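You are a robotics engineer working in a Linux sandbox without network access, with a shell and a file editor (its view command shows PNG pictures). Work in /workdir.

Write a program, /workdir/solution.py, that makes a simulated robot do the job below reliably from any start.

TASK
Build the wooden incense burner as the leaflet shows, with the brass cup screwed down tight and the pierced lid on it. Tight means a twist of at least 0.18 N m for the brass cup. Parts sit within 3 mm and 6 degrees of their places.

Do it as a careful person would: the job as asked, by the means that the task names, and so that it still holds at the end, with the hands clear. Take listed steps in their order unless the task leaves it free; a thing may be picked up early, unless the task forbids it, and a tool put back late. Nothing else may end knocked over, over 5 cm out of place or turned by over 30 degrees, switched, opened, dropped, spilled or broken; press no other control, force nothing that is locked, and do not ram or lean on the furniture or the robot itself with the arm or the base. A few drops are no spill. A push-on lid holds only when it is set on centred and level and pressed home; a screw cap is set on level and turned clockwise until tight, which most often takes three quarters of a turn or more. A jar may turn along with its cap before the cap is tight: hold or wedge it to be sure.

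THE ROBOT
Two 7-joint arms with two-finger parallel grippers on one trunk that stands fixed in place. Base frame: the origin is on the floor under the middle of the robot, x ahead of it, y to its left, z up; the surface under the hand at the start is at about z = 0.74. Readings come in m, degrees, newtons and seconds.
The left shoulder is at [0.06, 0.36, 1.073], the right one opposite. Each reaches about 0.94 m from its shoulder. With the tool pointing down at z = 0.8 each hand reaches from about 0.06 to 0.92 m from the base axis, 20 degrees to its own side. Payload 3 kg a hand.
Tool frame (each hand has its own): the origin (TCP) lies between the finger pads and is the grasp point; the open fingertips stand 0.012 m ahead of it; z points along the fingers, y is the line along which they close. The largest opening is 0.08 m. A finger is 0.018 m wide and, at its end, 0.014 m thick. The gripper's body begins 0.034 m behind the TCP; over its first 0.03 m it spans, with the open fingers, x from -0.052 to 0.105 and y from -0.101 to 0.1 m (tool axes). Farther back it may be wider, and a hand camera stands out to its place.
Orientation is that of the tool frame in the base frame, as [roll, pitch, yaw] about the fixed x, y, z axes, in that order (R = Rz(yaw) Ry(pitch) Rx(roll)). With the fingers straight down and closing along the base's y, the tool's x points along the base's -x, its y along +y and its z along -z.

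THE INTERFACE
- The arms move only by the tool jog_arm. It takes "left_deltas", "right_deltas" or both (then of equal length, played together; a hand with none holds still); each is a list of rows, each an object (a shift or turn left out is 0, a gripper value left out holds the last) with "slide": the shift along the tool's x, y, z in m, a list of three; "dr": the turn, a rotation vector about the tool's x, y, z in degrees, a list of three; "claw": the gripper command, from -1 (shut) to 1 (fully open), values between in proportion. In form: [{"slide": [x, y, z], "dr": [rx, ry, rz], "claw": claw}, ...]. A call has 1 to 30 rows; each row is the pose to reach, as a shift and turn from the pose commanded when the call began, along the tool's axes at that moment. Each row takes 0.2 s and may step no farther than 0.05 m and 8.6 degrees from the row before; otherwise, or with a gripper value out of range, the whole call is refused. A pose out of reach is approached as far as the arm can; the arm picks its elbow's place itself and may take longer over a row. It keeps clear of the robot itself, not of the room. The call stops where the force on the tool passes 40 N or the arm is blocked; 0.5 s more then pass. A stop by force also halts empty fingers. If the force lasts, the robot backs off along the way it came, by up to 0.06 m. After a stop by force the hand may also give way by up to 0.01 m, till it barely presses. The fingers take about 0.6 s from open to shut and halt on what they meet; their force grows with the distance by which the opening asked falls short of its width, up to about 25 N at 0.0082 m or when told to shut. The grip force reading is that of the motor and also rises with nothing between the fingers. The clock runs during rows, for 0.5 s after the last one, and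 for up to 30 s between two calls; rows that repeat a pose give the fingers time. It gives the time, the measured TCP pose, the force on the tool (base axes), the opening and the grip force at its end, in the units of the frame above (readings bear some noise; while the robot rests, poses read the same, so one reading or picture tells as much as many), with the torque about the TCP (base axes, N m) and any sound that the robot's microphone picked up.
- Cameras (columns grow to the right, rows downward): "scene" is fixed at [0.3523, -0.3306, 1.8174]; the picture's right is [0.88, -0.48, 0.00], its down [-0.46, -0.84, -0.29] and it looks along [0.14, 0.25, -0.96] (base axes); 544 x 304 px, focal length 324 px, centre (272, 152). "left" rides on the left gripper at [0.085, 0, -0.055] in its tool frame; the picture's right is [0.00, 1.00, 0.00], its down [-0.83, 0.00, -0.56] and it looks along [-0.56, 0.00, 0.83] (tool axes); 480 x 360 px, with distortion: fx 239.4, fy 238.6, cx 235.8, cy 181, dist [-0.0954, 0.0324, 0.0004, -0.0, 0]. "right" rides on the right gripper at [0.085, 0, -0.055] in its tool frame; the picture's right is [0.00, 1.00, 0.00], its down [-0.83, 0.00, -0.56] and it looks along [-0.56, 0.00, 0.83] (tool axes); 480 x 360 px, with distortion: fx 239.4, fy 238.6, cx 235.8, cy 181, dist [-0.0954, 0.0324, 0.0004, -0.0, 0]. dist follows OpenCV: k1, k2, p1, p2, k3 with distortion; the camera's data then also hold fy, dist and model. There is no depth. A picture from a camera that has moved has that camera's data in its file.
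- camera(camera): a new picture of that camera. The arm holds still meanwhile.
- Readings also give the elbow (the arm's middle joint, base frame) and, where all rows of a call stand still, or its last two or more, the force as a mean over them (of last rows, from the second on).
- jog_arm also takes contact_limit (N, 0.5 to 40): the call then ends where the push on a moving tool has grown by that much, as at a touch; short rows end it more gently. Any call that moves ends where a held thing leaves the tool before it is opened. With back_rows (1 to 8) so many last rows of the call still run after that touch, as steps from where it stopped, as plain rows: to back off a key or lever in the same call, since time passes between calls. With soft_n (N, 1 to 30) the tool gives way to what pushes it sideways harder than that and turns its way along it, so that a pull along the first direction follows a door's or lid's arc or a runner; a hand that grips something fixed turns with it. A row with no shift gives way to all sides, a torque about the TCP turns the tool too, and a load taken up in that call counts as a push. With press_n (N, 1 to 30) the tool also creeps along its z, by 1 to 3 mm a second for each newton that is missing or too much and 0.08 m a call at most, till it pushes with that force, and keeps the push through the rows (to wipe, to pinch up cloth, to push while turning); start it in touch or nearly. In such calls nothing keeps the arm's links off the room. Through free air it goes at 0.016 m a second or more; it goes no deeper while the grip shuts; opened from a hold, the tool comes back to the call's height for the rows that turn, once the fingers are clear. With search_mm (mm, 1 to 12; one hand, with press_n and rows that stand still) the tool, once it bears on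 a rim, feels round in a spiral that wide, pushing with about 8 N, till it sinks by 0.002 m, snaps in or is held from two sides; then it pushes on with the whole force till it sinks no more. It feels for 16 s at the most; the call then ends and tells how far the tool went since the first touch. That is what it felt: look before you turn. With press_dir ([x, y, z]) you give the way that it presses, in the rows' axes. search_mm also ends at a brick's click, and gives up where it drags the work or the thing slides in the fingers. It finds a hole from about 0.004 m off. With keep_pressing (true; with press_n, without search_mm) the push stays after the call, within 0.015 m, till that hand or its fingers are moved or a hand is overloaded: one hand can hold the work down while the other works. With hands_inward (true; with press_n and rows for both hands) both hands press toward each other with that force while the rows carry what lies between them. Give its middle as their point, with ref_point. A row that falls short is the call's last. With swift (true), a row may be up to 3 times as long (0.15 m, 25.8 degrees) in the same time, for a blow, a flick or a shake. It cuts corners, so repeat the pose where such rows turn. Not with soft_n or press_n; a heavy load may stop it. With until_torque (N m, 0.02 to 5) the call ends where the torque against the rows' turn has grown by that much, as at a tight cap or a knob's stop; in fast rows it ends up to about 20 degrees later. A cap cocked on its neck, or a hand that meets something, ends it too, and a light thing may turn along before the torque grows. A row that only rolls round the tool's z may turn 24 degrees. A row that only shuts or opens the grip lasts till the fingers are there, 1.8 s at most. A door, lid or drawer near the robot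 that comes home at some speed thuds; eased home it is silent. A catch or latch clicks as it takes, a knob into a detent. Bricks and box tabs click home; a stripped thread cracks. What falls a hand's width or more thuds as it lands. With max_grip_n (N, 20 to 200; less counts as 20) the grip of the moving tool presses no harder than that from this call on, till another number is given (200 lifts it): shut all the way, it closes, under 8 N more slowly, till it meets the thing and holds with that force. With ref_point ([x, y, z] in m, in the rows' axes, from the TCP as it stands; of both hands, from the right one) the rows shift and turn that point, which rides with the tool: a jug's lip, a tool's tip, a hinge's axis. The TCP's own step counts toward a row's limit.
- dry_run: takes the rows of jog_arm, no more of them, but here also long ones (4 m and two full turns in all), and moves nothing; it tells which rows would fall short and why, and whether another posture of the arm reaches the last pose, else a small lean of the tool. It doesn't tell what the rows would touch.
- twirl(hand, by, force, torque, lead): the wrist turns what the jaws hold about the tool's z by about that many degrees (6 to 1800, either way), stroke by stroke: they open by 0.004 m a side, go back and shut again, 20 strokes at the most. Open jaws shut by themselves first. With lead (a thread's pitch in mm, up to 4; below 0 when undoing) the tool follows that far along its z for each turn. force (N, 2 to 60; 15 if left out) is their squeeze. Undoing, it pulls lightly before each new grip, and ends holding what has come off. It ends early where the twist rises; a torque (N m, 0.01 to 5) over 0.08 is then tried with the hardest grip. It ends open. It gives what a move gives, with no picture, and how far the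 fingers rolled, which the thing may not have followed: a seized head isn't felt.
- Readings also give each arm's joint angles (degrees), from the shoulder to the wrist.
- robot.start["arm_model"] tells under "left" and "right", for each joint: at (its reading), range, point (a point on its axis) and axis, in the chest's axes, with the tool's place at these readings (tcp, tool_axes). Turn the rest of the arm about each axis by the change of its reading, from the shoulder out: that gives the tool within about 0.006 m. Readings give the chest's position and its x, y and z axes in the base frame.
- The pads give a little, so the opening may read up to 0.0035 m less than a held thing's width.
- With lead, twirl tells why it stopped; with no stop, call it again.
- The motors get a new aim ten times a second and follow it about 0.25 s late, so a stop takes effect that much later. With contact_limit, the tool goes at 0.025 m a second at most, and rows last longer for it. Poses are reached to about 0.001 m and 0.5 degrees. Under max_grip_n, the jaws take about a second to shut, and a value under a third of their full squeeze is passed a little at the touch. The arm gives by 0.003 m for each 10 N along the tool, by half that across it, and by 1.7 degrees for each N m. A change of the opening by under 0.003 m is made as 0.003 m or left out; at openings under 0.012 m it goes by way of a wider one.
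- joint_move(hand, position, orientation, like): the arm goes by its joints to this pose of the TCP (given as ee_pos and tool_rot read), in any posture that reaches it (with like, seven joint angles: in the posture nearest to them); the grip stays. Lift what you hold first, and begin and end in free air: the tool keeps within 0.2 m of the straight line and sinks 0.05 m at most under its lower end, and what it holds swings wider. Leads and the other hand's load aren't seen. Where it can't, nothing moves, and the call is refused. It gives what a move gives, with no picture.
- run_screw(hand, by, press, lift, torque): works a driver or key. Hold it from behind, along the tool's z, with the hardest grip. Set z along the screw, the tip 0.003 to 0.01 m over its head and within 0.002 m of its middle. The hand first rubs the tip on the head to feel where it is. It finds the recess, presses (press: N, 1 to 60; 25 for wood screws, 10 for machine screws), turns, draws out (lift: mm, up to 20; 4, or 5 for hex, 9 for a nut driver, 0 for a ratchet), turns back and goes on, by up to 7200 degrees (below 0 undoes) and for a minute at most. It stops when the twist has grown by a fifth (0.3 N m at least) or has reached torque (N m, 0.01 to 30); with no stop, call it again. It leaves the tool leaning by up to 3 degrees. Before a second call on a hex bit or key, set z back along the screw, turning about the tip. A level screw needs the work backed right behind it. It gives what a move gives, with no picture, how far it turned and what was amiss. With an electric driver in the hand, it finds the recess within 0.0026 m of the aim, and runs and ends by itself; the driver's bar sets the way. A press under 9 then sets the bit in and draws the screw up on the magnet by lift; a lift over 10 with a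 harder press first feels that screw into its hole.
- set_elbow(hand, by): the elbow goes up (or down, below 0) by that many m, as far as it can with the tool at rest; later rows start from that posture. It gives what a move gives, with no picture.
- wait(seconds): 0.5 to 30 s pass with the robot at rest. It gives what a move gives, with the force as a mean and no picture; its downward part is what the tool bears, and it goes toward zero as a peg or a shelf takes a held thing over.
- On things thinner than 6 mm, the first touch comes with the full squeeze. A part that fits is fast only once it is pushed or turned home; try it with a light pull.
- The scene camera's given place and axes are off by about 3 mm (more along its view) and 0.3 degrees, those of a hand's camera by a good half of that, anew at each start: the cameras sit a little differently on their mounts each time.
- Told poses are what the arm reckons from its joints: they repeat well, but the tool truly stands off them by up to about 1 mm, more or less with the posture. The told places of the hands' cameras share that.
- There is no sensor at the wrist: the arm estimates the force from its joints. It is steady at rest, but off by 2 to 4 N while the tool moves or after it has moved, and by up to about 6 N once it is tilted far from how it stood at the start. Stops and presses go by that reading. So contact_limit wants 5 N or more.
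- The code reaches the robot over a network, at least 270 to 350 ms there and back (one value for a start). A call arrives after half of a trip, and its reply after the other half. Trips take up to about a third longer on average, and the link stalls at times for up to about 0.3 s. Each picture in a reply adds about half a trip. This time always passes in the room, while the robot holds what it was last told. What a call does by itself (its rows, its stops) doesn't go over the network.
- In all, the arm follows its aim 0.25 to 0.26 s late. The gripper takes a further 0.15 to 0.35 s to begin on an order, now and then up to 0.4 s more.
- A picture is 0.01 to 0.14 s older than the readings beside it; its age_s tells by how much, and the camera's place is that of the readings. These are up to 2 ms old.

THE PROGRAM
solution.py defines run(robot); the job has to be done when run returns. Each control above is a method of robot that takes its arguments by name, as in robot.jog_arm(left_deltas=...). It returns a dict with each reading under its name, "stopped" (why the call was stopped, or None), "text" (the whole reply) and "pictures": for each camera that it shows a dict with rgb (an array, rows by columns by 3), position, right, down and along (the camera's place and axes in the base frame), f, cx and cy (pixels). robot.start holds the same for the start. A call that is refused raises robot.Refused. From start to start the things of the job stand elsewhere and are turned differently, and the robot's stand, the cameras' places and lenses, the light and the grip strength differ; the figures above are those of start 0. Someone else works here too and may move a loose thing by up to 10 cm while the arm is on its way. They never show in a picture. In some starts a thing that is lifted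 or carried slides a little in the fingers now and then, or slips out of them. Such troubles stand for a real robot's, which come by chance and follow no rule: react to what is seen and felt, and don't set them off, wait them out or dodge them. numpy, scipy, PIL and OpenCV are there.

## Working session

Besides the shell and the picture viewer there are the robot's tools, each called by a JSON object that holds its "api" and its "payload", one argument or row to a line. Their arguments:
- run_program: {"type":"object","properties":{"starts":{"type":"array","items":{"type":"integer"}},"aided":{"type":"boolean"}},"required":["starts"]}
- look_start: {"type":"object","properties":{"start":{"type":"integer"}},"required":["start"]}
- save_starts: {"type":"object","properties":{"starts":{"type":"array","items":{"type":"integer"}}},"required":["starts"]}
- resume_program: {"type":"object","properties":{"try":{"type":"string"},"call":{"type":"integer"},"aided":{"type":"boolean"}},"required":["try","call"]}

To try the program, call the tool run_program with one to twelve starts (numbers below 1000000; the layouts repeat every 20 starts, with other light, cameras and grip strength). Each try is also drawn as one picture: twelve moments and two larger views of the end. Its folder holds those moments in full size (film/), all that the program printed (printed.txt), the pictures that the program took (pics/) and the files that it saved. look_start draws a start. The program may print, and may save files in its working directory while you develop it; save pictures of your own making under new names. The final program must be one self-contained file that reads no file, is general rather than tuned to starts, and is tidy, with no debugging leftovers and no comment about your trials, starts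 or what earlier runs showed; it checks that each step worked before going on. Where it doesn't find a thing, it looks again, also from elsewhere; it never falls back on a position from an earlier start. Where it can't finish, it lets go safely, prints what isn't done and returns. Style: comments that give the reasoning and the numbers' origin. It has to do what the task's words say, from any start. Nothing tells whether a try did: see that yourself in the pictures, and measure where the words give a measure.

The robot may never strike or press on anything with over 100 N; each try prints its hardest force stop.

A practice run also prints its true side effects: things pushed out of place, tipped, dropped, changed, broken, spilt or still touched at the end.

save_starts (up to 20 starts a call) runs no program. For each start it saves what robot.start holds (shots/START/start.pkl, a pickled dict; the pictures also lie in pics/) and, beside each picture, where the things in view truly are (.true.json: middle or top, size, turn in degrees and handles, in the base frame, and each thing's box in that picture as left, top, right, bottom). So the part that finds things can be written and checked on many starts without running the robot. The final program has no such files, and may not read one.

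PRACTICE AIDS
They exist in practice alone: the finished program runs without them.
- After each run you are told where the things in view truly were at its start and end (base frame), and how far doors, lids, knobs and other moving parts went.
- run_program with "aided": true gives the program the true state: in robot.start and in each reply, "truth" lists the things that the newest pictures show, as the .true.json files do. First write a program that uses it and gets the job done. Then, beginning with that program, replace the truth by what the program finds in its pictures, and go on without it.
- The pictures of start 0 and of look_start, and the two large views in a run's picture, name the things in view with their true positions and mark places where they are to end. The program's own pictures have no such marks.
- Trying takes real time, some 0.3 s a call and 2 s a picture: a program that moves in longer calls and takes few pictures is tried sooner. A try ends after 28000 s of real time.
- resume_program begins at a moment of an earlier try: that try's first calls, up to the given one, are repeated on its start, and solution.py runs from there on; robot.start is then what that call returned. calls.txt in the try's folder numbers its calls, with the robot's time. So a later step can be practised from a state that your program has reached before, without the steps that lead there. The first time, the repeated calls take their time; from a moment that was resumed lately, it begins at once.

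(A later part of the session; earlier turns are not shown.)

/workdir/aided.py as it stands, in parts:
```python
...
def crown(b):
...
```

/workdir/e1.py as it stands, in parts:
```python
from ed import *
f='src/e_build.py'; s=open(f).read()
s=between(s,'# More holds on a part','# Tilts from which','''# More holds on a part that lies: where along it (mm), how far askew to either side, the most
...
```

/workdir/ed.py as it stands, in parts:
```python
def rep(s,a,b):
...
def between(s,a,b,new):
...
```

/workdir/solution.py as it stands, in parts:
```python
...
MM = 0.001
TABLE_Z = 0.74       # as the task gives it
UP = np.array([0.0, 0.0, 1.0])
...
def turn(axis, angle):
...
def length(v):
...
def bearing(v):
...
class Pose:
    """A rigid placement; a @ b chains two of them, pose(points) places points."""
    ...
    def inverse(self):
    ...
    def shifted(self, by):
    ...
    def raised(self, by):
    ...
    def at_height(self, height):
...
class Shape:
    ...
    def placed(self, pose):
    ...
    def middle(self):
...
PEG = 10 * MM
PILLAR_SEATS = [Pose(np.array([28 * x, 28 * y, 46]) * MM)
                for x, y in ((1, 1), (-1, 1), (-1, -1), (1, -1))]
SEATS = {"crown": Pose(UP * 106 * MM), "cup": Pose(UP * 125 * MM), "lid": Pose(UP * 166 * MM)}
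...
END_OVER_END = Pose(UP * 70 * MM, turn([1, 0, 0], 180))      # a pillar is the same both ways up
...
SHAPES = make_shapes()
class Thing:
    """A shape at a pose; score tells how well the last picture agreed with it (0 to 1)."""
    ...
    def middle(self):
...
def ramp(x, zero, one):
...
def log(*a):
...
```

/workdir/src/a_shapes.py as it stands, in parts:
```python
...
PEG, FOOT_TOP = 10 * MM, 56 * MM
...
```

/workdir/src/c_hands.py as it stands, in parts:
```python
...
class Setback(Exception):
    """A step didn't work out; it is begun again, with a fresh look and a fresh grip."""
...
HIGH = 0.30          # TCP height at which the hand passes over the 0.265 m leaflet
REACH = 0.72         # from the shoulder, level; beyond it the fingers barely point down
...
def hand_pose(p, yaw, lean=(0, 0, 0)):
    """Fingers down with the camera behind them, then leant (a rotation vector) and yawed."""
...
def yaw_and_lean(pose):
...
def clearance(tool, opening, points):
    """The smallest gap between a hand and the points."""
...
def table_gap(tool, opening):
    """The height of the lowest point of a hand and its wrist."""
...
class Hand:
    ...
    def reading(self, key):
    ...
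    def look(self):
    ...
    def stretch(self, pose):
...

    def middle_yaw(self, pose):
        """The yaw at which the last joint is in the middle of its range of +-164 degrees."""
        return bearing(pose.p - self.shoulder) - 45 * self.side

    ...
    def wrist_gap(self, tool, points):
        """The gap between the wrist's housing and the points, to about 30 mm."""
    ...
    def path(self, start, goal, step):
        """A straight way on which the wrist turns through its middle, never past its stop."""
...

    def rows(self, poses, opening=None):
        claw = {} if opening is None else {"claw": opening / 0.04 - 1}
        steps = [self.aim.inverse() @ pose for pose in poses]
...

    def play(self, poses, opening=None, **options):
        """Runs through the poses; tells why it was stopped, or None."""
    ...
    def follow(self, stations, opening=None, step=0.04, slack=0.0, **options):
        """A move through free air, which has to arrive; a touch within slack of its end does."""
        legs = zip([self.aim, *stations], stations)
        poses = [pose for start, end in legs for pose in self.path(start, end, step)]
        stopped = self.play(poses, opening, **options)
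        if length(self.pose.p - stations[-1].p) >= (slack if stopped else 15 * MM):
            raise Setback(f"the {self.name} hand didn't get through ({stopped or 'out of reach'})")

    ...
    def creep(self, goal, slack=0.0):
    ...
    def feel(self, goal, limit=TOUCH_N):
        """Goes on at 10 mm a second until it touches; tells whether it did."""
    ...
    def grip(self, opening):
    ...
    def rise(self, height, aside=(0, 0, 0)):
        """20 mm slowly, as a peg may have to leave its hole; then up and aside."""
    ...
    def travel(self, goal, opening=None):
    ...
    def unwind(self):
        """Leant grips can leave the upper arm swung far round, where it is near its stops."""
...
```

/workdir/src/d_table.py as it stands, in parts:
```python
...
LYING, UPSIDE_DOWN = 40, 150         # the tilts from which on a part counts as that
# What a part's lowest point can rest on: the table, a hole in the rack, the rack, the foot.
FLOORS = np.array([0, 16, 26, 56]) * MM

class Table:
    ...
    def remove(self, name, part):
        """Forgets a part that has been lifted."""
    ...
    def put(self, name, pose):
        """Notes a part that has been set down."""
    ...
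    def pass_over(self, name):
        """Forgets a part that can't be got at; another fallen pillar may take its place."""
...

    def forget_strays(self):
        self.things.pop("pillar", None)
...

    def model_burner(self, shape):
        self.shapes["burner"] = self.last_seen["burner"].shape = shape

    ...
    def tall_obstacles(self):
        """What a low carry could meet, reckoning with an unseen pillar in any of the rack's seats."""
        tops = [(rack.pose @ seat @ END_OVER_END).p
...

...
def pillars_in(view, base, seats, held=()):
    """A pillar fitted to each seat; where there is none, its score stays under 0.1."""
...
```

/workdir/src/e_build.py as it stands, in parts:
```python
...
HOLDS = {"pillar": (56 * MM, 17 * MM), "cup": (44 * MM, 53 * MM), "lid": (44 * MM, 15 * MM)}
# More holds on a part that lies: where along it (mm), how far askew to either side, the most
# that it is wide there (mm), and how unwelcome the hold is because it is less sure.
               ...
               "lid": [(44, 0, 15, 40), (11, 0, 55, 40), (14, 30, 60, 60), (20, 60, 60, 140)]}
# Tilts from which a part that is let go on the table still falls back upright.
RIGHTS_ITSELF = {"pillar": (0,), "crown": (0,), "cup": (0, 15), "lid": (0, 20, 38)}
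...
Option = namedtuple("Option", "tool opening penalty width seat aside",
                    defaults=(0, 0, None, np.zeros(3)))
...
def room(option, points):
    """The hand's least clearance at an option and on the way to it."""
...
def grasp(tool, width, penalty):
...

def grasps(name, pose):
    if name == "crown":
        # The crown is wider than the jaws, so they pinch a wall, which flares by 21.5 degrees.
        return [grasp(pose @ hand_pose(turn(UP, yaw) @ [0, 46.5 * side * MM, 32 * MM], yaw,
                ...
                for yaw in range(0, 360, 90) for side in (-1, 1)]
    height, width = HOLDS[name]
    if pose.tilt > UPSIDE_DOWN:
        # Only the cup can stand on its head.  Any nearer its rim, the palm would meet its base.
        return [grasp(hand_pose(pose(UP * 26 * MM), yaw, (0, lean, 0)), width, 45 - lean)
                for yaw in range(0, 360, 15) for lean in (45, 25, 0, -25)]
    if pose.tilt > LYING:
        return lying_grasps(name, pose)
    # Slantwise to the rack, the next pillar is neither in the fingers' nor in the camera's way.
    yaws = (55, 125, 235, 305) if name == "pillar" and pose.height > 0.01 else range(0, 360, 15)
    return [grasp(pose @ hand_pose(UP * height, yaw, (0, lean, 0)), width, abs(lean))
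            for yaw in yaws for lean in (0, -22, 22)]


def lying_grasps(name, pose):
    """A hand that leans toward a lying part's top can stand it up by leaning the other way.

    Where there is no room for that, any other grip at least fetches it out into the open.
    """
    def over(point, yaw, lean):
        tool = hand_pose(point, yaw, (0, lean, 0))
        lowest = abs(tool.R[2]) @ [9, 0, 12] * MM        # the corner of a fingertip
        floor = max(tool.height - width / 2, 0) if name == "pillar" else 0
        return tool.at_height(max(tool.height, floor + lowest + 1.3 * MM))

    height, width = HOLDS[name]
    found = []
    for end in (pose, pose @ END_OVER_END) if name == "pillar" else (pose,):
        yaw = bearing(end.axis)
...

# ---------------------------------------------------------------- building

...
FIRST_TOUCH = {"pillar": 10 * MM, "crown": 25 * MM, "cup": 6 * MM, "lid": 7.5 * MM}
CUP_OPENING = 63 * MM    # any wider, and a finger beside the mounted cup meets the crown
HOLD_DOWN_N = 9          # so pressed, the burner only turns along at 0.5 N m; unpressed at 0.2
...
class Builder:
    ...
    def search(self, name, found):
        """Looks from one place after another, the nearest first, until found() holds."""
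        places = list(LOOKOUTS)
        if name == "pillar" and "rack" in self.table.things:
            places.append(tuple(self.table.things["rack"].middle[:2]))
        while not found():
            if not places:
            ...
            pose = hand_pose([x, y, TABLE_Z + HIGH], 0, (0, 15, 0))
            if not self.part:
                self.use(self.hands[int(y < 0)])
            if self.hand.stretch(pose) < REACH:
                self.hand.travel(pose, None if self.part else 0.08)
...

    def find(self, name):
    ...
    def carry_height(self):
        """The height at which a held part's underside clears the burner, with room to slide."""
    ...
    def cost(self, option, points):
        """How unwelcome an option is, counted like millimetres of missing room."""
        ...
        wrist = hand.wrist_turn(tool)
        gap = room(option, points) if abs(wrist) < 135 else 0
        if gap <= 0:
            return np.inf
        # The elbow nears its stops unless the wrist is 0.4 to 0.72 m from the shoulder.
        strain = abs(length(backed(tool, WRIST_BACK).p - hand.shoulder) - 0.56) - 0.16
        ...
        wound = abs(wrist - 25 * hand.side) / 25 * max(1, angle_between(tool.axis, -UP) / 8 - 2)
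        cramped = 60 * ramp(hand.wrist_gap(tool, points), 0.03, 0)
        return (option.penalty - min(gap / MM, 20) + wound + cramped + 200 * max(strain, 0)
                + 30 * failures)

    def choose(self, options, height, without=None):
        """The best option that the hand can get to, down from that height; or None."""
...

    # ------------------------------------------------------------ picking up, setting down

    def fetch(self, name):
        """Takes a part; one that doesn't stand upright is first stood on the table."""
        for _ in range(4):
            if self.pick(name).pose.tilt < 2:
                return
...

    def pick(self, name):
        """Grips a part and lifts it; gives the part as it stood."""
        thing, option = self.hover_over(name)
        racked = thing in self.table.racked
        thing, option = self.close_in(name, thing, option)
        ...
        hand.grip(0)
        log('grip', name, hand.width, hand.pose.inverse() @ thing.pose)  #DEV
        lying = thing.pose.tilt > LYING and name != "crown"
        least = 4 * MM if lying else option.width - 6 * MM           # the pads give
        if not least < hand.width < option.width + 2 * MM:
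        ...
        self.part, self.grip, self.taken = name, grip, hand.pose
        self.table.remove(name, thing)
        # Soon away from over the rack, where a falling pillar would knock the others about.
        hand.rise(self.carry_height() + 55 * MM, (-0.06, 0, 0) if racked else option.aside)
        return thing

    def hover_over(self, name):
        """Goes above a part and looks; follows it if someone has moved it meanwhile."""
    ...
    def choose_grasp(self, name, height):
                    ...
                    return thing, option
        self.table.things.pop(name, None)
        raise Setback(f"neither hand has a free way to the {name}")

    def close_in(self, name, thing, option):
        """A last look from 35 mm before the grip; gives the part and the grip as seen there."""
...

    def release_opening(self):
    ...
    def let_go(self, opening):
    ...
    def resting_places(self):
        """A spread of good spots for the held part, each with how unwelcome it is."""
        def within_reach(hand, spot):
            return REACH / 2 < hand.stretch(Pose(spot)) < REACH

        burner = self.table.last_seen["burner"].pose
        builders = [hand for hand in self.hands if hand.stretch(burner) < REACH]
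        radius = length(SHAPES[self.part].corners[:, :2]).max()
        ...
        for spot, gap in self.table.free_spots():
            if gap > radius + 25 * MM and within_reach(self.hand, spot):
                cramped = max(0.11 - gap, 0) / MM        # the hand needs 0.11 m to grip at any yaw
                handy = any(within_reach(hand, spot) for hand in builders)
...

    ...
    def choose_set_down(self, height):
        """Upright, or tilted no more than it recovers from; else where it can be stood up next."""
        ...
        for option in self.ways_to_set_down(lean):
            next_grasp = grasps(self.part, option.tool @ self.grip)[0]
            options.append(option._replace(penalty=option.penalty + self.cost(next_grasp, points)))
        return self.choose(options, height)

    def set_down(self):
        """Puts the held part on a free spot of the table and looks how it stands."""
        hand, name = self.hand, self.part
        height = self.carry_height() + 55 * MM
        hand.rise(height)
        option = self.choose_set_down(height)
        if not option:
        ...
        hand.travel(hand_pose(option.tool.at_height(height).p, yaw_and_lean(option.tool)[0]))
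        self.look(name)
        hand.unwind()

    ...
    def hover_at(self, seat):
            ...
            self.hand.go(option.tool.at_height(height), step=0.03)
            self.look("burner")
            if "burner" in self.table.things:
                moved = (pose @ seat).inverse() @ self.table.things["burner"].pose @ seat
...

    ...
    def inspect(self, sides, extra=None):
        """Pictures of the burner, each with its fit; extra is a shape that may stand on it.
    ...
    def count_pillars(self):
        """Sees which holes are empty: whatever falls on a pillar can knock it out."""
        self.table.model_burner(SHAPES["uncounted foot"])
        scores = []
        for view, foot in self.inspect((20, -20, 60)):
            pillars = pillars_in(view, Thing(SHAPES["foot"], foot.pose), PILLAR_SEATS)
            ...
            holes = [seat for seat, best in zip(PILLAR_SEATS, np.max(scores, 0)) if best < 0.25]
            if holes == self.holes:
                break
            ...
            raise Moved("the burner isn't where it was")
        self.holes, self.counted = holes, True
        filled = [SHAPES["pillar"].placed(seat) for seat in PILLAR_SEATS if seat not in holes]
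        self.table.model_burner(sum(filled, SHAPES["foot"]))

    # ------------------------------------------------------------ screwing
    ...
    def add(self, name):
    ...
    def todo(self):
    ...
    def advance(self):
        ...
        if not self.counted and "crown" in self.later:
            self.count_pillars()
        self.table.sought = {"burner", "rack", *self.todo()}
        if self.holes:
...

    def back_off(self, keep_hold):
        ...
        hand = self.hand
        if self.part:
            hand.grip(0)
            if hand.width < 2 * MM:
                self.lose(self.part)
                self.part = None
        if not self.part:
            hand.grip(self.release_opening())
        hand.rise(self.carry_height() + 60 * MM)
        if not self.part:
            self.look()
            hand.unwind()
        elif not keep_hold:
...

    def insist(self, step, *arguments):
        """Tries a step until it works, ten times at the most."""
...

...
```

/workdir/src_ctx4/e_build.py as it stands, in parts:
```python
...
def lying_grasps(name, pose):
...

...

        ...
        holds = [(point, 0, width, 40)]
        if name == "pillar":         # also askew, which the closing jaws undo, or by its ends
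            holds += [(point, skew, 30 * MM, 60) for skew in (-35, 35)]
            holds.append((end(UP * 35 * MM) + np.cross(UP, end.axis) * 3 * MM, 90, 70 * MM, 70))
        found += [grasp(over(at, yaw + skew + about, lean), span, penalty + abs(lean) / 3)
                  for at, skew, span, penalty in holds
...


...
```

```bash
cd /workdir && cat > /tmp/e2.py <<'EOF'
from ed import *
s=open('src/c_hands.py').read()
s=rep(s,'''    def middle_yaw(self, pose):''','''    def at_ease(self, point):
        return REACH / 2 < self.stretch(Pose(point)) < REACH

    def middle_yaw(self, pose):''')
s=rep(s,'''    def rows(self, poses, opening=None):''','''    def route(self, stations, step):
        legs = zip([self.aim, *stations], stations)
        return [pose for start, end in legs for pose in self.path(start, end, step)]

    def rows(self, poses, opening=None):''')
s=rep(s,'''        legs = zip([self.aim, *stations], stations)
        poses = [pose for start, end in legs for pose in self.path(start, end, step)]
        stopped = self.play(poses, opening, **options)
''','''        stopped = self.play(self.route(stations, step), opening, **options)
''')
open('src/c_hands.py','w').write(s)

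s=open('src/d_table.py').read()
s=rep(s,'''# What a part's lowest point can rest on: the table, a hole in the rack, the rack, the foot.
FLOORS = np.array([0, 16, 26, 56]) * MM''','''# What a part's lowest point can rest on: the table; a hole in or the top of the rack or the foot.
FLOORS = np.array([0, 16, 26, 46, 56]) * MM''')
s=between(s,'    def forget_strays(self):','    def model_burner','''    def forget_strays_on_foot(self):
        strays = self.strays + [thing for name, thing in self.things.items() if name == "pillar"]
        self.strays = [stray for stray in strays if stray.pose.height < FOOT_TOP - 2 * PEG]
        self.pass_over("pillar")

''')
s=rep(s,'''"""What a low carry could meet, reckoning with an unseen pillar in any of the rack's seats."""''','''"""What a low carry could meet, with room for an unseen pillar anywhere in the rack."""''')
open('src/d_table.py','w').write(s)

s=open('src/e_build.py').read()
s=between(s,'# More holds on a part that lies','# Tilts from which a part that is let go','''# More holds on a part that lies: where along it and how far beside it (mm), how far askew to
# either side, the most that it is wide there (mm), and how unwelcome the less sure hold is.
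LYING_HOLDS = {"pillar": [(56, 0, 0, 17, 40), (60, 0, 0, 17, 55), (56, 0, 35, 30, 60),
                          (35, 0, 90, 70, 70), (35, 4, 90, 70, 85), (35, 0, 80, 70, 85)],
               "cup": [(44, 0, 0, 53, 40), (40, 0, 20, 66, 60)],
               "lid": [(44, 0, 0, 15, 40), (11, 0, 0, 55, 40), (14, 0, 30, 60, 60),
                       (20, 0, 60, 60, 140)]}
''')
s=between(s,'def grasps(name, pose):','    if name == "crown":','''def grasps(name, pose):
    """The ways to grip a part that rests in that pose."""
''')
s=between(s,'''    height, width = HOLDS[name]
    found = []''','# ---------------------------------------------------------------- building','''    height, width = HOLDS[name]
    holds = [(UP * height, 0, 0, 45, width, 0)]
    holds += [(UP * along * MM, beside * MM, skew + about, lean, span * MM, penalty + abs(lean) / 3)
              for along, beside, angle, span, penalty in LYING_HOLDS[name]
              for skew in {-angle, angle} for about in (0, 180) for lean in (0, -25, 25, -45, 45)]
    body = pose(SHAPES[name].dots)
    for point, beside, skew, lean, span, penalty in holds:
        for end in (pose, pose @ END_OVER_END) if name == "pillar" else (pose,):
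            tool = over(end(point) + beside * np.cross(UP, end.axis), bearing(end.axis) + skew, lean)
            option = grasp(tool, span, penalty)
            # The part's own body, such as the lid's rim, may be in the palm's way.
            if clearance(tool, option.opening, body) > MM:
                # Leaving along its own axis, a leant hand can draw a part out from under the crown.
                yield option._replace(aside=tool.axis * [-0.07, -0.07, 0])


def detours(start, goal, centre, radius):
    """The turning points of the two ways that keep that far from a centre, but for their ends."""
    ends = start - centre, goal - centre
    first, last = (np.degrees(np.arccos(min(radius / length(end[:2]), 0.9))) for end in ends)
    for sense in (1, -1):
        sweep = sense * (bearing(ends[1]) - bearing(ends[0])) % 360
        yield [centre + radius * turn(UP, bearing(ends[0]) + sense * angle)[:, 0]
               for angle in np.arange(first, sweep - last, 20)]


''')
s=rep(s,'''CUP_OPENING = 63 * MM ''','''LOW = 80 * MM            # a part carried so high clears the loose ones, and can't fall far
CUP_OPENING = 63 * MM ''')
s=between(s,'''        gap = room(option, points) if abs(wrist) < 135 else 0''','''        # The elbow nears''','''        possible = abs(wrist) < 135 and table_gap(tool, option.opening) > 0
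        gap = room(option, points) if possible else 0
        if gap <= 0:
            return np.inf
''')
s=rep(s,'''        cramped = 60 * ramp(hand.wrist_gap(tool, points), 0.03, 0)
''','''        cramped = 60 * ramp(hand.wrist_gap(tool, points), 0.03, 0) + 40 * ramp(gap, 3 * MM, 0)
''')
s=between(s,'''        thing, option = self.hover_over(name)
        racked =''','''        log('grip',''','''        known, option = self.hover_over(name)
        thing, option = self.close_in(name, known, option)
        hand = self.hand
        lying = thing.pose.tilt > LYING and name != "crown"
        hand.creep(option.tool, 4 * MM if lying else 0)              # a fingertip meets the table
        hand.grip(0)
''')
s=rep(s,'''        lying = thing.pose.tilt > LYING and name != "crown"
        least =''','''        least =''')
s=between(s,'''        self.table.remove(name, thing)
''','''        return thing

    def hover_over''','''        # Soon away from over the rack, where a falling pillar would knock the others about.
        aside = (-0.06, 0, 0) if known in self.table.racked else option.aside
        self.table.remove(name, known)
        self.lift(aside)
''')
s=between(s,'''        self.table.things.pop(name, None)
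        raise Setback(f"neither''','''    def close_in''','''        if name == "pillar" and name in self.table.things:
            self.make_room(self.table.things[name])
        else:
            self.table.pass_over(name)
        raise Setback(f"neither hand had a free way to the {name}")

    def make_room(self, pillar):
        """Moves the loose part that hems a fallen pillar in, if there is one."""
        gaps = {name: length(thing.middle - pillar.middle)
                for name, thing in self.table.things.items() if name in SEATS}
        if min(gaps.values(), default=1) < 0.11:
            self.pick(min(gaps, key=gaps.get))
            self.set_down()
        else:
            self.table.pass_over("pillar")

''')
s=rep(s,'''    # ------------------------------------------------------------ picking up, setting down
''','''    # ------------------------------------------------------------ carrying

    def least_heights(self, poses, floor):
        """How low the hand can pass each pose, with itself and its part above the floor."""
        hand, part = self.hand, self.grip(SHAPES[self.part].dots)
        points = self.table.tall_obstacles()
        tree, heights = KDTree(points), []
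        for tool in poses:
            lowest = min(table_gap(tool, hand.width), tool(part)[:, 2].min() - TABLE_Z)
            tool = tool.raised(floor - lowest)
            # Over its hole, a pillar is 28 mm from the rod and a finger 13 mm.
            while tool.height < HIGH and (tree.query(tool(part))[0].min() < 22 * MM
                                          or clearance(tool, hand.width, points) < 10 * MM
                                          or hand.wrist_gap(tool, points) < 30 * MM):
                tool = tool.raised(10 * MM)
            heights.append(tool.height)
        return np.array(heights)

    def lift(self, aside=(0, 0, 0)):
        self.hand.rise(self.least_heights([self.hand.aim.shifted(aside)], LOW)[0], aside)

    def way_to(self, goal, floor):
        """Poses that take the held part to above the goal, as low as what is in the way allows."""
        def way_through(points):
            stations = [Pose(point, goal.R).at_height(hand.aim.height) for point in points]
            poses = [hand.aim, *hand.route(stations, 0.025)]
            least = self.least_heights(poses, floor)
            least[0] = max(least[0], hand.aim.height)
            # Up a step early and down a step late, by 20 mm a step.
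            steps = abs(np.subtract.outer(*[np.arange(len(poses))] * 2))
            heights = (least - 20 * MM * np.maximum(steps - 1, 0)).max(1)
            return [*map(Pose.at_height, poses, heights), goal.at_height(least[-1])]

        hand, centre = self.hand, self.table.last_seen["burner"].pose.p
        rounds = [points for points in detours(hand.aim.p, goal.p, centre, 0.09)
                  if points and all(map(hand.at_ease, points))]
        # Rather round the burner than over it: from twice the height, a pillar that slips does
        # several times the harm, and may bounce off the table.
        return min((way_through([*points, goal.p]) for points in [[], *rounds]),
                   key=lambda way: sum(pose.height ** 3 for pose in way))

    # ------------------------------------------------------------ picking up, setting down
''')
s=between(s,'''        def within_reach(hand, spot):''','''        burner = self.table.last_seen["burner"].pose
        builders''','')
s=rep(s,'within_reach(self.hand, spot)','self.hand.at_ease(spot)')
s=rep(s,'within_reach(hand, spot)','hand.at_ease(spot)')
s=rep(s,'''cramped = max(0.11 - gap, 0) / MM        # the hand needs 0.11 m to grip at any yaw''','''cramped = max(radius + 0.1 - gap, 0) / MM        # room for a hand at any yaw''')
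s=rep(s,'''            next_grasp = grasps(self.part, option.tool @ self.grip)[0]
            options.append(option._replace(penalty=option.penalty + self.cost(next_grasp, points)))
        return self.choose(options, height)
''','''            next_grasp = next(iter(grasps(self.part, option.tool @ self.grip)))
            options.append(option._replace(penalty=option.penalty + self.cost(next_grasp, points)))
        # With no room anywhere else, it goes back to where it was.
        return self.choose(options, height) or Option(self.taken, self.release_opening())
''')
s=between(s,'''        height = self.carry_height() + 55 * MM
        hand.rise(height)
        option = self.choose_set_down''','''        self.look(name)
        hand.unwind()''','''        option = self.choose_set_down(LOW + 55 * MM)
        tool = option.tool
        hand.follow([*self.way_to(tool, LOW), tool.raised(30 * MM)])     # it may have slid so far
        hand.feel(tool.raised(-1.5 * MM), 8)
        log('down', hand.pose, hand.reading('wrist_force'), hand.reply['stopped'])  #DEV
        self.table.put(name, tool @ self.grip)
        self.let_go(option.opening)
        upright = hand_pose(tool.p, yaw_and_lean(tool)[0])
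        hand.travel(upright.at_height(self.carry_height() + 55 * MM))
''')
s=between(s,'''        for _ in range(4):
            hold = self.grip.inverse()''','''            self.look("burner")
''','''        floor = LOW if self.part == "pillar" else self.carry_height()
        for _ in range(5):
            hold = self.grip.inverse()
            pose = self.find("burner").pose
            option = self.choose([Option(pose @ seat @ hold, self.release_opening(), seat=seat)
                                  for seat in seats], floor + hold.p[2])
            if not option:
                raise Setback(f"held like this, the {self.part} can't be brought to its seat")
            way = self.way_to(option.tool, floor)
            log('way', *[f'{length((t.p - pose.p)[:2]) / MM:.0f}@{t.height / MM:.0f}' for t in way])  #DEV
            afar = [tool for tool in way if length((tool.p - pose.p)[:2]) > 0.12]
            if floor == LOW and length((way[0].p - pose.p)[:2]) > 0.18:
                self.hand.follow(afar)               # someone may have moved the burner in the way
                self.look()
                continue
            self.hand.follow(way)
''')
s=between(s,'''        scores = []
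        for view, foot in self.inspect((20, -20, 60)):''','''            if holes == self.holes:''','''        scores, astray = [], set()
        for view, foot in self.inspect((20, -20, 60)):
            pillars = pillars_in(view, Thing(SHAPES["foot"], foot.pose), PILLAR_SEATS)
            scores.append([pillar.score for pillar in pillars])
            log('count', foot, np.round(scores[-1], 2), [round(length(p.pose.p - foot.pose(s.p)) / MM, 1) for p, s in zip(pillars, PILLAR_SEATS)])  #DEV
            # One that has slipped may have dropped into a hole, or may stand just beside it.
            astray |= {seat for seat, pillar in zip(PILLAR_SEATS, pillars) if seat in self.holes
                       and pillar.score > 0.25 and length(pillar.pose.p - foot.pose(seat.p)) > 3 * MM}
            holes = [seat for seat, best in zip(PILLAR_SEATS, np.max(scores, 0))
                     if best < 0.25 or seat in astray]
''')
s=rep(s,'''        self.holes, self.counted = holes, True
        filled = [SHAPES["pillar"].placed(seat) for seat in PILLAR_SEATS if seat not in holes]
        self.table.model_burner(sum(filled, SHAPES["foot"]))
''','''        self.holes = holes
        filled = [SHAPES["pillar"].placed(seat) for seat in PILLAR_SEATS if seat not in holes]
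        self.table.model_burner(sum(filled, SHAPES["foot"]))

    def take_stock(self):
        """Counts the pillars and seeks a missing one at once, as it may lie in the hand's way."""
        table = self.table
        self.count_pillars()
        table.forget_strays_on_foot()                # they may be in a hole after all
        table.sought |= set(self.todo())
        with suppress(Setback):                      # it may show once the others are out of the way
            self.search("pillar", lambda: "pillar" in table.things
                        or len(table.racked) >= len(self.holes))
        self.counted = True
''')
s=rep(s,'''            self.count_pillars()
        self.table.sought = {''','''            self.take_stock()
        self.table.sought = {''')
s=between(s,'''        if not self.part:
            hand.grip(self.release_opening())
        hand.rise(''','''    def insist''','''        if self.part:
            self.lift()
            if not keep_hold:
                self.set_down()
        else:
            hand.grip(self.release_opening())
            hand.rise(self.carry_height() + 60 * MM)
            self.look()
            hand.unwind()

''')
open('src/e_build.py','w').write(s)
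EOF
PYTHONPATH=. python /tmp/e2.py && ./build.sh final && python names.py; awk 'length>100' solution.py; python lay.py | grep rack | cut -c1-170
```

```text
1968 solution.py
unused {'run'}
            tool = over(end(point) + beside * np.cross(UP, end.axis), bearing(end.axis) + skew, lean)
                       and pillar.score > 0.25 and length(pillar.pose.p - foot.pose(seat.p)) > 3 * MM}
        with suppress(Setback):                      # it may show once the others are out of the way
    cup 0.58,-0.48 106 | crown 0.66,-0.28 -142 | foot 0.53,-0.10 93 | leaflet 0.87,0.05 -85 | lid 0.44,-0.28 -97 | rack 0.52,0.16 -124
    cup 0.64,-0.42 -58 | crown 0.59,-0.21 -70 | foot 0.65,0.06 19 | lid 0.64,-0.34 -69 | rack 0.55,0.28 -80
    cup 0.64,-0.24 -143 | crown 0.39,-0.01 9 | foot 0.64,0.00 160 | leaflet 0.87,-0.09 -90 | lid 0.63,-0.38 -83 | rack 0.63,0.26 -99
    cup 0.60,-0.35 -167 | crown 0.60,-0.21 45 | foot 0.53,-0.02 80 | lid 0.74,-0.43 -55 | rack 0.67,0.19 -97
    cup 0.65,-0.32 -40 | crown 0.65,-0.15 97 | foot 0.63,0.07 21 | leaflet 0.90,0.03 -87 | lid 0.40,-0.09 109 | rack 0.54,0.27 -82
    cup 0.65,0.04 94 | crown 0.64,-0.22 86 | foot 0.52,0.03 152 | lid 0.66,-0.10 96 | rack 0.66,0.26 -94
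    cup 0.71,-0.19 121 | crown 0.57,-0.17 145 | foot 0.53,0.04 3 | leaflet 0.90,-0.04 -91 | lid 0.79,-0.33 12 | rack 0.68,0.28 -98
    cup 0.71,-0.27 -131 | crown 0.43,-0.17 124 | foot 0.68,-0.10 79 | lid 0.56,-0.49 -58 | rack 0.61,0.09 -125
    cup 0.52,-0.26 -77 | crown 0.61,-0.11 -75 | foot 0.38,-0.06 -105 | leaflet 0.81,-0.03 -85 | lid 0.62,-0.36 155 | rack 0.56,0.27 -82
    cup 0.40,-0.32 -20 | crown 0.45,0.14 57 | foot 0.52,-0.16 -48 | leaflet 0.84,-0.02 -84 | lid 0.78,-0.32 156 | rack 0.60,0.12 -82
    cup 0.56,-0.04 -89 | crown 0.53,-0.19 127 | foot 0.53,0.08 76 | lid 0.66,-0.16 169 | rack 0.66,0.28 -64
    cup 0.28,-0.30 -46 | crown 0.35,-0.09 108 | foot 0.63,-0.01 71 | leaflet 0.82,-0.04 -91 | lid 0.50,-0.26 -55 | rack 0.43,0.23 -93
    cup 0.61,-0.41 11 | crown 0.63,-0.20 -117 | foot 0.62,0.01 -13 | pot 0.94,-0.52 -90 | leaflet 0.90,-0.09 -96 | lid 0.62,-0.33 6 | rack 0.62,0.26 -103
    cup 0.67,-0.41 -67 | crown 0.65,-0.25 -103 | foot 0.66,-0.05 155 | lid 0.52,-0.41 -146 | rack 0.47,0.10 -65
    cup 0.68,-0.24 -13 | crown 0.39,-0.19 70 | foot 0.51,0.09 -174 | leaflet 0.84,0.08 -88 | lid 0.54,-0.25 -97 | rack 0.60,0.29 -72
    cup 0.53,-0.17 -162 | crown 0.38,-0.21 172 | foot 0.46,0.07 98 | leaflet 0.71,0.07 -94 | lid 0.52,-0.38 14 | rack 0.45,0.28 -113
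    cup 0.59,-0.00 48 | crown 0.34,-0.09 -161 | foot 0.41,0.09 -2 | lid 0.55,-0.25 -105 | rack 0.45,0.29 -78
    cup 0.60,-0.30 120 | crown 0.43,-0.22 46 | foot 0.62,-0.18 -78 | leaflet 0.86,-0.10 -86 | lid 0.73,-0.38 21 | rack 0.57,0.12 -68
('pillar rack', (0.2, 0.06, 0.026), (0.74, 0.766), 0)
```

```bash
cd /workdir && cat > /tmp/e3.py <<'EOF'
from ed import *
s=open('src/e_build.py').read()
s=rep(s,'''            tool = over(end(point) + beside * np.cross(UP, end.axis), bearing(end.axis) + skew, lean)
''','''            place = end(point) + beside * np.cross(UP, end.axis)
            tool = over(place, bearing(end.axis) + skew, lean)
''')
s=between(s,'''            astray |= {''','''            holes = [seat for seat, best''','''            for seat, pillar in zip(PILLAR_SEATS, pillars):
                if pillar.score > 0.25 and length(pillar.pose.p - foot.pose(seat.p)) > 3 * MM:
                    astray.add(seat)
''')
s=rep(s,"if best < 0.25 or seat in astray]","if best < 0.25 or (seat in astray and seat in self.holes)]")
s=rep(s,"# it may show once the others are out of the way","# it may show once the others are gone")
s=rep(s,'''        if name == "pillar" and "rack" in self.table.things:
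            places.append(tuple(self.table.things["rack"].middle[:2]))
''','''        if name == "pillar":
            places += [tuple(thing.middle[:2]) for other, thing in self.table.things.items()
                       if other in ("rack", "burner")]
''')
open('src/e_build.py','w').write(s)
EOF
PYTHONPATH=. python /tmp/e3.py && ./build.sh final && awk 'length>100' solution.py; ./build.sh; cat t17.py t10.py t8.py lp.py t32.py; ls runs | tail -8; ls runs/057_start4 | head -20; cat xd.py
```

```text
1971 solution.py
2029 solution.py
from t10 import *
# replay table looks with everything tumbled: list differences to the log and any loose pillar
for d in sys.argv[1:]:
    F=lambda n:glob.glob(f'{d}/{int(n):03d}?.pkl')[0]
    T=Table(); T.tumbled={'pillar','cup','lid'}; held=None; out=[]; ts=[]
    for l in open(d+'/log.txt'):
        m=re.match(r'(\d+) held (\w+) (\([^)]*\))',l)
        if m: held=(m.group(1),Thing(SHAPES[m.group(2)],P(m.group(3))))
        m=re.match(r'(\d+) grip (\w+)',l)
        if m: T.things.pop(m.group(2),None)
        m=re.match(r'(\d+) sits (\w+) (\([^)]*\))s\S+ (\([^)]*\))s(\S+)',l)
        if m and float(m.group(5))>.4:
            n=m.group(2); b=T.things['burner'].pose
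            T.add_to_burner(n,SEATS.get(n) or min(PILLAR_SEATS,key=lambda s:length((b@s).p-P(m.group(4)).p)))
        m=re.match(r'(\d+) table (\w+)',l)
        if m:
            v=ld(F(m.group(1))); T.things.pop('pillar',None); t=time.time()
            T.update(v,m.group(2),[held[1]] if held and held[0]==m.group(1) else []); ts.append(time.time()-t)
            for n,p in re.findall(r'(\w+)(\([^)]*\))',l):
                if n not in T.things: out.append(f'{m.group(1)}:no {n}')
                elif length(T.things[n].pose.p-P(p).p)>.006: out.append(f'{m.group(1)}:{n} off t{T.things[n].pose.tilt:.0f}')
            if 'pillar' in T.things: p=T.things['pillar']; out.append(f'{m.group(1)}:pillar{p.middle[:2].round(2)} t{p.pose.tilt:.0f} s{p.score:.2f} d{length(p.middle-v.pose.p):.2f}')
    print(d[9:],len(ts),'%.1fs'%np.mean(ts),out)
from t8 import *
import re
def P(s):
    m=re.match(r'\((\S+) (\S+) (\S+) y(\S+) t',s); x,y,z,yaw=map(float,m.groups()); return Pose(np.array([x,y,z])*MM,turn(UP,yaw))
def closes():
  for d in sorted(glob.glob('runs/01[78]_start*')):
    rack=None
    for l in open(d+'/log.txt'):
        m=re.search(r'table rack.* rack(\([^)]*\))',l)
        if m: rack=P(m.group(1))
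        m=re.match(r'(\d+) close pillar (\([^)]*\))',l)
        if m: yield glob.glob(f'{d}/{int(m.group(1)):03d}?.pkl')[0],rack,P(m.group(2))
if __name__=='__main__':
  R=[];ims=[]
  for f,rack,pil in closes():
    v=ld(f)
    r=measure(v,grounded(SHAPES['rack'],rack),MEASURED,[],(8,4,2))
    seat=min((r.pose@s for s in RACK_SEATS),key=lambda p:length(p.p-pil.p))
    old=min((rack@s for s in RACK_SEATS),key=lambda p:length(p.p-pil.p))
    blk=Thing(SHAPES['bare rack'],r.pose)
    a=fit(v,Thing(SHAPES['pillar'],seat),(5,5,.01,.01,.01,.01),[blk],(8,4,2,2))
    b=fit(v,Thing(SHAPES['pillar'],Pose(seat.p).at_height(.016)),(5,5,.01,.01,.01,.01),[blk],(8,4,2,2))
    c=fit(v,Thing(SHAPES['pillar'],seat),(5,5,5,.01,.01,.01),[blk],(8,4,2,2))
    T=lambda p:(p@v.tool.R)/MM
    R.append([r.score,r.pose.height/MM,*T(a.pose.p-seat.p)[:2],*T(b.pose.p-seat.p)[:2],*T(c.pose.p-seat.p),*T(b.pose.p-old.p)[:2],*T(pil.p-b.pose.p)[:2],a.score])
    if len(R)%8==1: ims.append(draw(v,[a],5,200,f[9:]))
  R=np.array(R);print('score rz | tied xy | table xy | free xyz | table-hover xy | logged-table | s');print(R.mean(0));print(R.std(0));print(R.min(0));print(R.max(0))
  tile(ims[:6],3,'v/a.png')
from dev import *
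def ld(f):
    d=pickle.load(open(f,'rb')); return load(f,me=d['me'])
def burner(n):
    sh=SHAPES['foot']
    for s in PILLAR_SEATS: sh=sh+SHAPES['pillar'].placed(s)
    for m in ['crown','cup','lid'][:n]: sh=sh+SHAPES[m].placed(SEATS[m])
    return sh
if __name__=='__main__':
  ims=[]
  for f in('131r','133r'):
    v=ld(f'runs/014_start21/{f}.pkl'); print(v.me*1000)
    B=Thing(burner(1),Pose([.652,.0585,.74],turn(UP,19.3))); h=measure_held(v,SHAPES['cup'],Pose([0,0,.044],DOWN),[B]); B=measure(v,B,MEASURED,[h],WIDE)
    ims.append(draw(v,[h,B],2))
  tile(ims,2,'v/a.png')
import sys,re
d,a,b=sys.argv[1],int(sys.argv[2]),int(sys.argv[3]); pat=sys.argv[4] if len(sys.argv)>4 else 'pinned|choose|no choice|grip|down|PRINT|UNWIND|INJECT'
tr=''
for l in open(f'runs/{d}/log.txt'):
    n=int(l.split()[0]); l=l.rstrip()
    if ' truth ' in l: tr=' '.join('%d,%d,%d/%d'%(*[x*1000 for x in t[1]],t[3]) for t in eval('['+l.split('truth')[1].replace(') (','),(')+']'))
    if a<=n<=b and re.search(pat,l):
        if 'pinned' in l:
            m=re.match(r'(\d+) pinned \(\S+ \S+ \S+ (y\S+ t\S+)\) (\[.*\])',l); l=f'{m[1]} pin {" ".join(m[3].split())} {m[2]} T {tr}'; tr=''
        if ' down ' in l: l=l.split(' [')[0]+(' touch' if 'stopped' in l else '')
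        print(re.sub(r'(\d{3})\.\d',r'\1',l.replace(' pillar',''))[:140])
from t10 import *
ims=[]
for a in sys.argv[1:]:
    d,n=a.split(':'); v=ld(glob.glob(f'runs/{d}/{int(n):03d}?.pkl')[0]); ims.append(draw(v,[],1,txt=a))
tile(ims,3,'v/a.png')
057_start14
057_start16
057_start19
057_start4
057_start7
057_start8
058_start14
059_start14
000l.pkl
000r.pkl
003r.pkl
005r.pkl
012l.pkl
015l.pkl
028l.pkl
035l.pkl
038l.pkl
051l.pkl
057l.pkl
059l.pkl
061l.pkl
066l.pkl
079l.pkl
082l.pkl
084l.pkl
086l.pkl
091l.pkl
104l.pkl

def run(robot):
    spy = _Spy(robot); b = Builder(spy); b.insist(b.survey)
    rng = np.random.default_rng(int(robot.start['pictures']['left']['rgb'].sum()))
    def truth():
        out = {}
        for cam in ('scene', 'left', 'right'):
            for t in spy.camera(camera=cam)['truth']: out[(t['name'].split()[-1], *t['centre'])] = t['tilt']
        return out
    before = truth()
    def drop():
        nonlocal before
        b.table.sought = {'burner', 'rack', *b.todo()}
        if not b.part: b.fetch('pillar')
        hand = b.hand; foot = b.find('burner').pose
        b.grip = without_spin(b.grip, Pose(R=DOWN)); hold = b.grip.inverse()
        h = rng.choice([.076, .156]); step = rng.choice([.01, .03]); d = rng.uniform(.04, .15)
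        pts = np.concatenate([t.pose(t.shape.dots) for t in b.table.others('burner')] + [b.table.leaflet()]); pts = pts[pts[:, 2] > TABLE_Z + .065]
        low = b.table.obstacles(b.table.things['burner'])
        dirs = [turn(UP, a) @ unit((hand.shoulder - foot.p) * [1, 1, 0]) for a in rng.uniform(-50, 50, 6)]
        u = max(dirs, key=lambda u: min(.08, KDTree(low[:, :2]).query((foot.p + np.outer([.1, .15, .2], u))[:, :2])[0].min()))
        lean = yaw_and_lean(hold)[1]
        def at(r, z):
            t = hand_pose(foot.p + u * r + UP * z, bearing(-u), lean); return t.shifted(t.p - t(b.grip.p))
        r0 = d + 4 * step
        hand.go(at(r0, .17)); hand.go(at(r0, h))
        rs = [max(r0 - k * step, .04) for k in range(1, 8)]
        poses = [at(r, h) for r in rs] + [at(rs[-1], h)] * 3; rows = hand.rows(poses)
        for r in list(rows.values())[0][3:]: r['claw'] = (hand.width + .008) / .04 - 1
        hand.reply = spy.jog_arm(**rows); hand.aim = poses[-1]; hand.follow_aim(True)
        b.lose('pillar'); b.part = None
        hand.rise(.3); hand.grip(.08); now = truth(); b.look(); hand.park(); now.update(truth())
        land = at(d, 0)(b.grip.p)
        new = [(k, t) for k, t in now.items() if k[0] == 'pillar' and abs(k[3] - .791) > .002]
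        f0, f1 = ([np.array(k[1:3]) for k in T if k[0] == 'foot'] for T in (before, now))
        open('drops.txt', 'a').write(repr((float(h), float(step), round(float(d), 3), [round(float(length(np.array(k[1:3]) - land[:2])), 3) for k, t in new], [k[3] for k, t in new], round(float(length(f0[0] - f1[0])), 3) if f0 and f1 else None, _N[0])) + '\n')
        before = now
    for _ in range(10):
        if not b.insist(drop): break
def print(*a): log('PRINT', *a)
```

{"api": "run_program", "payload": {
  "starts": [7,15,8,312],
  "aided": true
}}

```text
start 7: the program ran to its end; ended at 536 s after 333 calls; force stops 0; side effects: none; picture: runs/060_start7/film.png
truly, at the start (base frame, m): burner foot middle [0.531, 0.045, 0.806], turned 3.0 degrees; brass pillar middle [0.685, 0.344, 0.791], turned -98.0 degrees; brass pillar middle [0.679, 0.299, 0.791], turned -98.0 degrees; brass pillar middle [0.673, 0.253, 0.791], turned -98.0 degrees; brass pillar middle [0.667, 0.208, 0.791], turned -98.0 degrees; burner crown middle [0.573, -0.17, 0.77], turned 145.0 degrees; pierced lid middle [0.792, -0.332, 0.766], turned 12.0 degrees; brass cup middle [0.708, -0.193, 0.766], turned 121.0 degrees; pillar rack middle [0.676, 0.276, 0.753], turned -98.0 degrees; leaflet middle [0.899, -0.041, 0.873], turned -91.0 degrees
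truly, at the end (base frame, m): burner foot middle [0.532, 0.052, 0.806], turned -1.0 degrees; brass pillar middle [0.505, 0.08, 0.821], turned -74.0 degrees; brass pillar middle [0.504, 0.024, 0.821], turned -169.0 degrees; brass pillar middle [0.561, 0.079, 0.821], turned -114.0 degrees; brass pillar middle [0.56, 0.023, 0.821], turned -99.0 degrees; burner crown middle [0.533, 0.052, 0.876], turned 179.0 degrees; pierced lid middle [0.533, 0.052, 0.932], turned 5.0 degrees; brass cup middle [0.532, 0.052, 0.887], turned 129.0 degrees; pillar rack middle [0.676, 0.276, 0.753], turned -98.0 degrees
333 The incense burner is built.

start 15: the program ran to its end; ended at 538 s after 335 calls; force stops 0; side effects: none; picture: runs/060_start15/film.png
truly, at the start (base frame, m): burner foot middle [0.662, -0.049, 0.806], turned 155.0 degrees; brass pillar middle [0.439, 0.163, 0.791], turned -65.0 degrees; brass pillar middle [0.458, 0.121, 0.791], turned -65.0 degrees; brass pillar middle [0.477, 0.08, 0.791], turned -65.0 degrees; brass pillar middle [0.496, 0.038, 0.791], turned -65.0 degrees; burner crown middle [0.649, -0.247, 0.77], turned -103.0 degrees; pierced lid middle [0.522, -0.407, 0.766], turned -146.0 degrees; brass cup middle [0.672, -0.413, 0.766], turned -67.0 degrees; pillar rack middle [0.467, 0.101, 0.753], turned -65.0 degrees
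truly, at the end (base frame, m): burner foot middle [0.669, -0.049, 0.806], turned 152.0 degrees; brass pillar middle [0.631, -0.061, 0.821], turned -86.0 degrees; brass pillar middle [0.68, -0.086, 0.821], turned -41.0 degrees; brass pillar middle [0.658, -0.011, 0.821], turned -41.0 degrees; brass pillar middle [0.706, -0.038, 0.821], turned -86.0 degrees; burner crown middle [0.669, -0.049, 0.876], turned -118.0 degrees; pierced lid middle [0.669, -0.048, 0.932], turned -169.0 degrees
335 The incense burner is built.

start 8: the program ran to its end; ended at 580 s after 360 calls; force stops 0; side effects: none; picture: runs/060_start8/film.png
truly, at the start (base frame, m): burner foot middle [0.675, -0.105, 0.806], turned 79.0 degrees; brass pillar middle [0.649, 0.149, 0.791], turned -125.0 degrees; brass pillar middle [0.623, 0.112, 0.791], turned -125.0 degrees; brass pillar middle [0.596, 0.074, 0.791], turned -125.0 degrees; brass pillar middle [0.57, 0.036, 0.791], turned -125.0 degrees; burner crown middle [0.434, -0.174, 0.77], turned 124.0 degrees; pierced lid middle [0.557, -0.491, 0.766], turned -58.0 degrees; brass cup middle [0.706, -0.266, 0.766], turned -131.0 degrees; pillar rack middle [0.609, 0.093, 0.753], turned -125.0 degrees
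truly, at the end (base frame, m): burner foot middle [0.679, -0.103, 0.806], turned 74.0 degrees; brass pillar middle [0.644, -0.122, 0.821], turned 178.0 degrees; brass pillar middle [0.66, -0.069, 0.821], turned 87.0 degrees; brass pillar middle [0.698, -0.139, 0.821], turned -27.0 degrees; brass pillar middle [0.714, -0.085, 0.821], turned -119.0 degrees; burner crown middle [0.679, -0.104, 0.876], turned 74.0 degrees; pierced lid middle [0.679, -0.104, 0.932], turned -66.0 degrees; brass cup middle [0.679, -0.103, 0.887], turned -167.0 degrees
360 The incense burner is built.

start 312: the program ran to its end; ended at 662 s after 408 calls; force stops 0; side effects: none; picture: runs/060_start312/film.png
truly, at the start (base frame, m): burner foot middle [0.531, 0.079, 0.806], turned 76.0 degrees; brass pillar middle [0.629, 0.347, 0.791], turned -64.0 degrees; brass pillar middle [0.649, 0.306, 0.791], turned -64.0 degrees; brass pillar middle [0.669, 0.264, 0.791], turned -64.0 degrees; brass pillar middle [0.69, 0.223, 0.791], turned -64.0 degrees; burner crown middle [0.53, -0.191, 0.77], turned 127.0 degrees; pierced lid middle [0.659, -0.163, 0.766], turned 169.0 degrees; brass cup middle [0.565, -0.042, 0.766], turned -89.0 degrees; pillar rack middle [0.659, 0.285, 0.753], turned -64.0 degrees; leaflet middle [0.86, 0.151, 0.873], turned -87.0 degrees
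truly, at the end (base frame, m): burner foot middle [0.534, 0.084, 0.806], turned 58.0 degrees; brass pillar middle [0.525, 0.123, 0.821], turned -109.0 degrees; brass pillar middle [0.496, 0.076, 0.821], turned -63.0 degrees; brass pillar middle [0.573, 0.093, 0.821], turned -153.0 degrees; brass pillar middle [0.543, 0.046, 0.821], turned -155.0 degrees; burner crown middle [0.534, 0.084, 0.876], turned 147.0 degrees; pierced lid middle [0.535, 0.085, 0.932], turned 172.0 degrees; brass cup middle [0.534, 0.084, 0.887], turned -156.0 degrees; pillar rack middle [0.659, 0.285, 0.753], turned -64.0 degrees
70 Setback: the part slipped out of the fingers.
162 Setback: the crown isn't where it was.
408 The incense burner is built.
```

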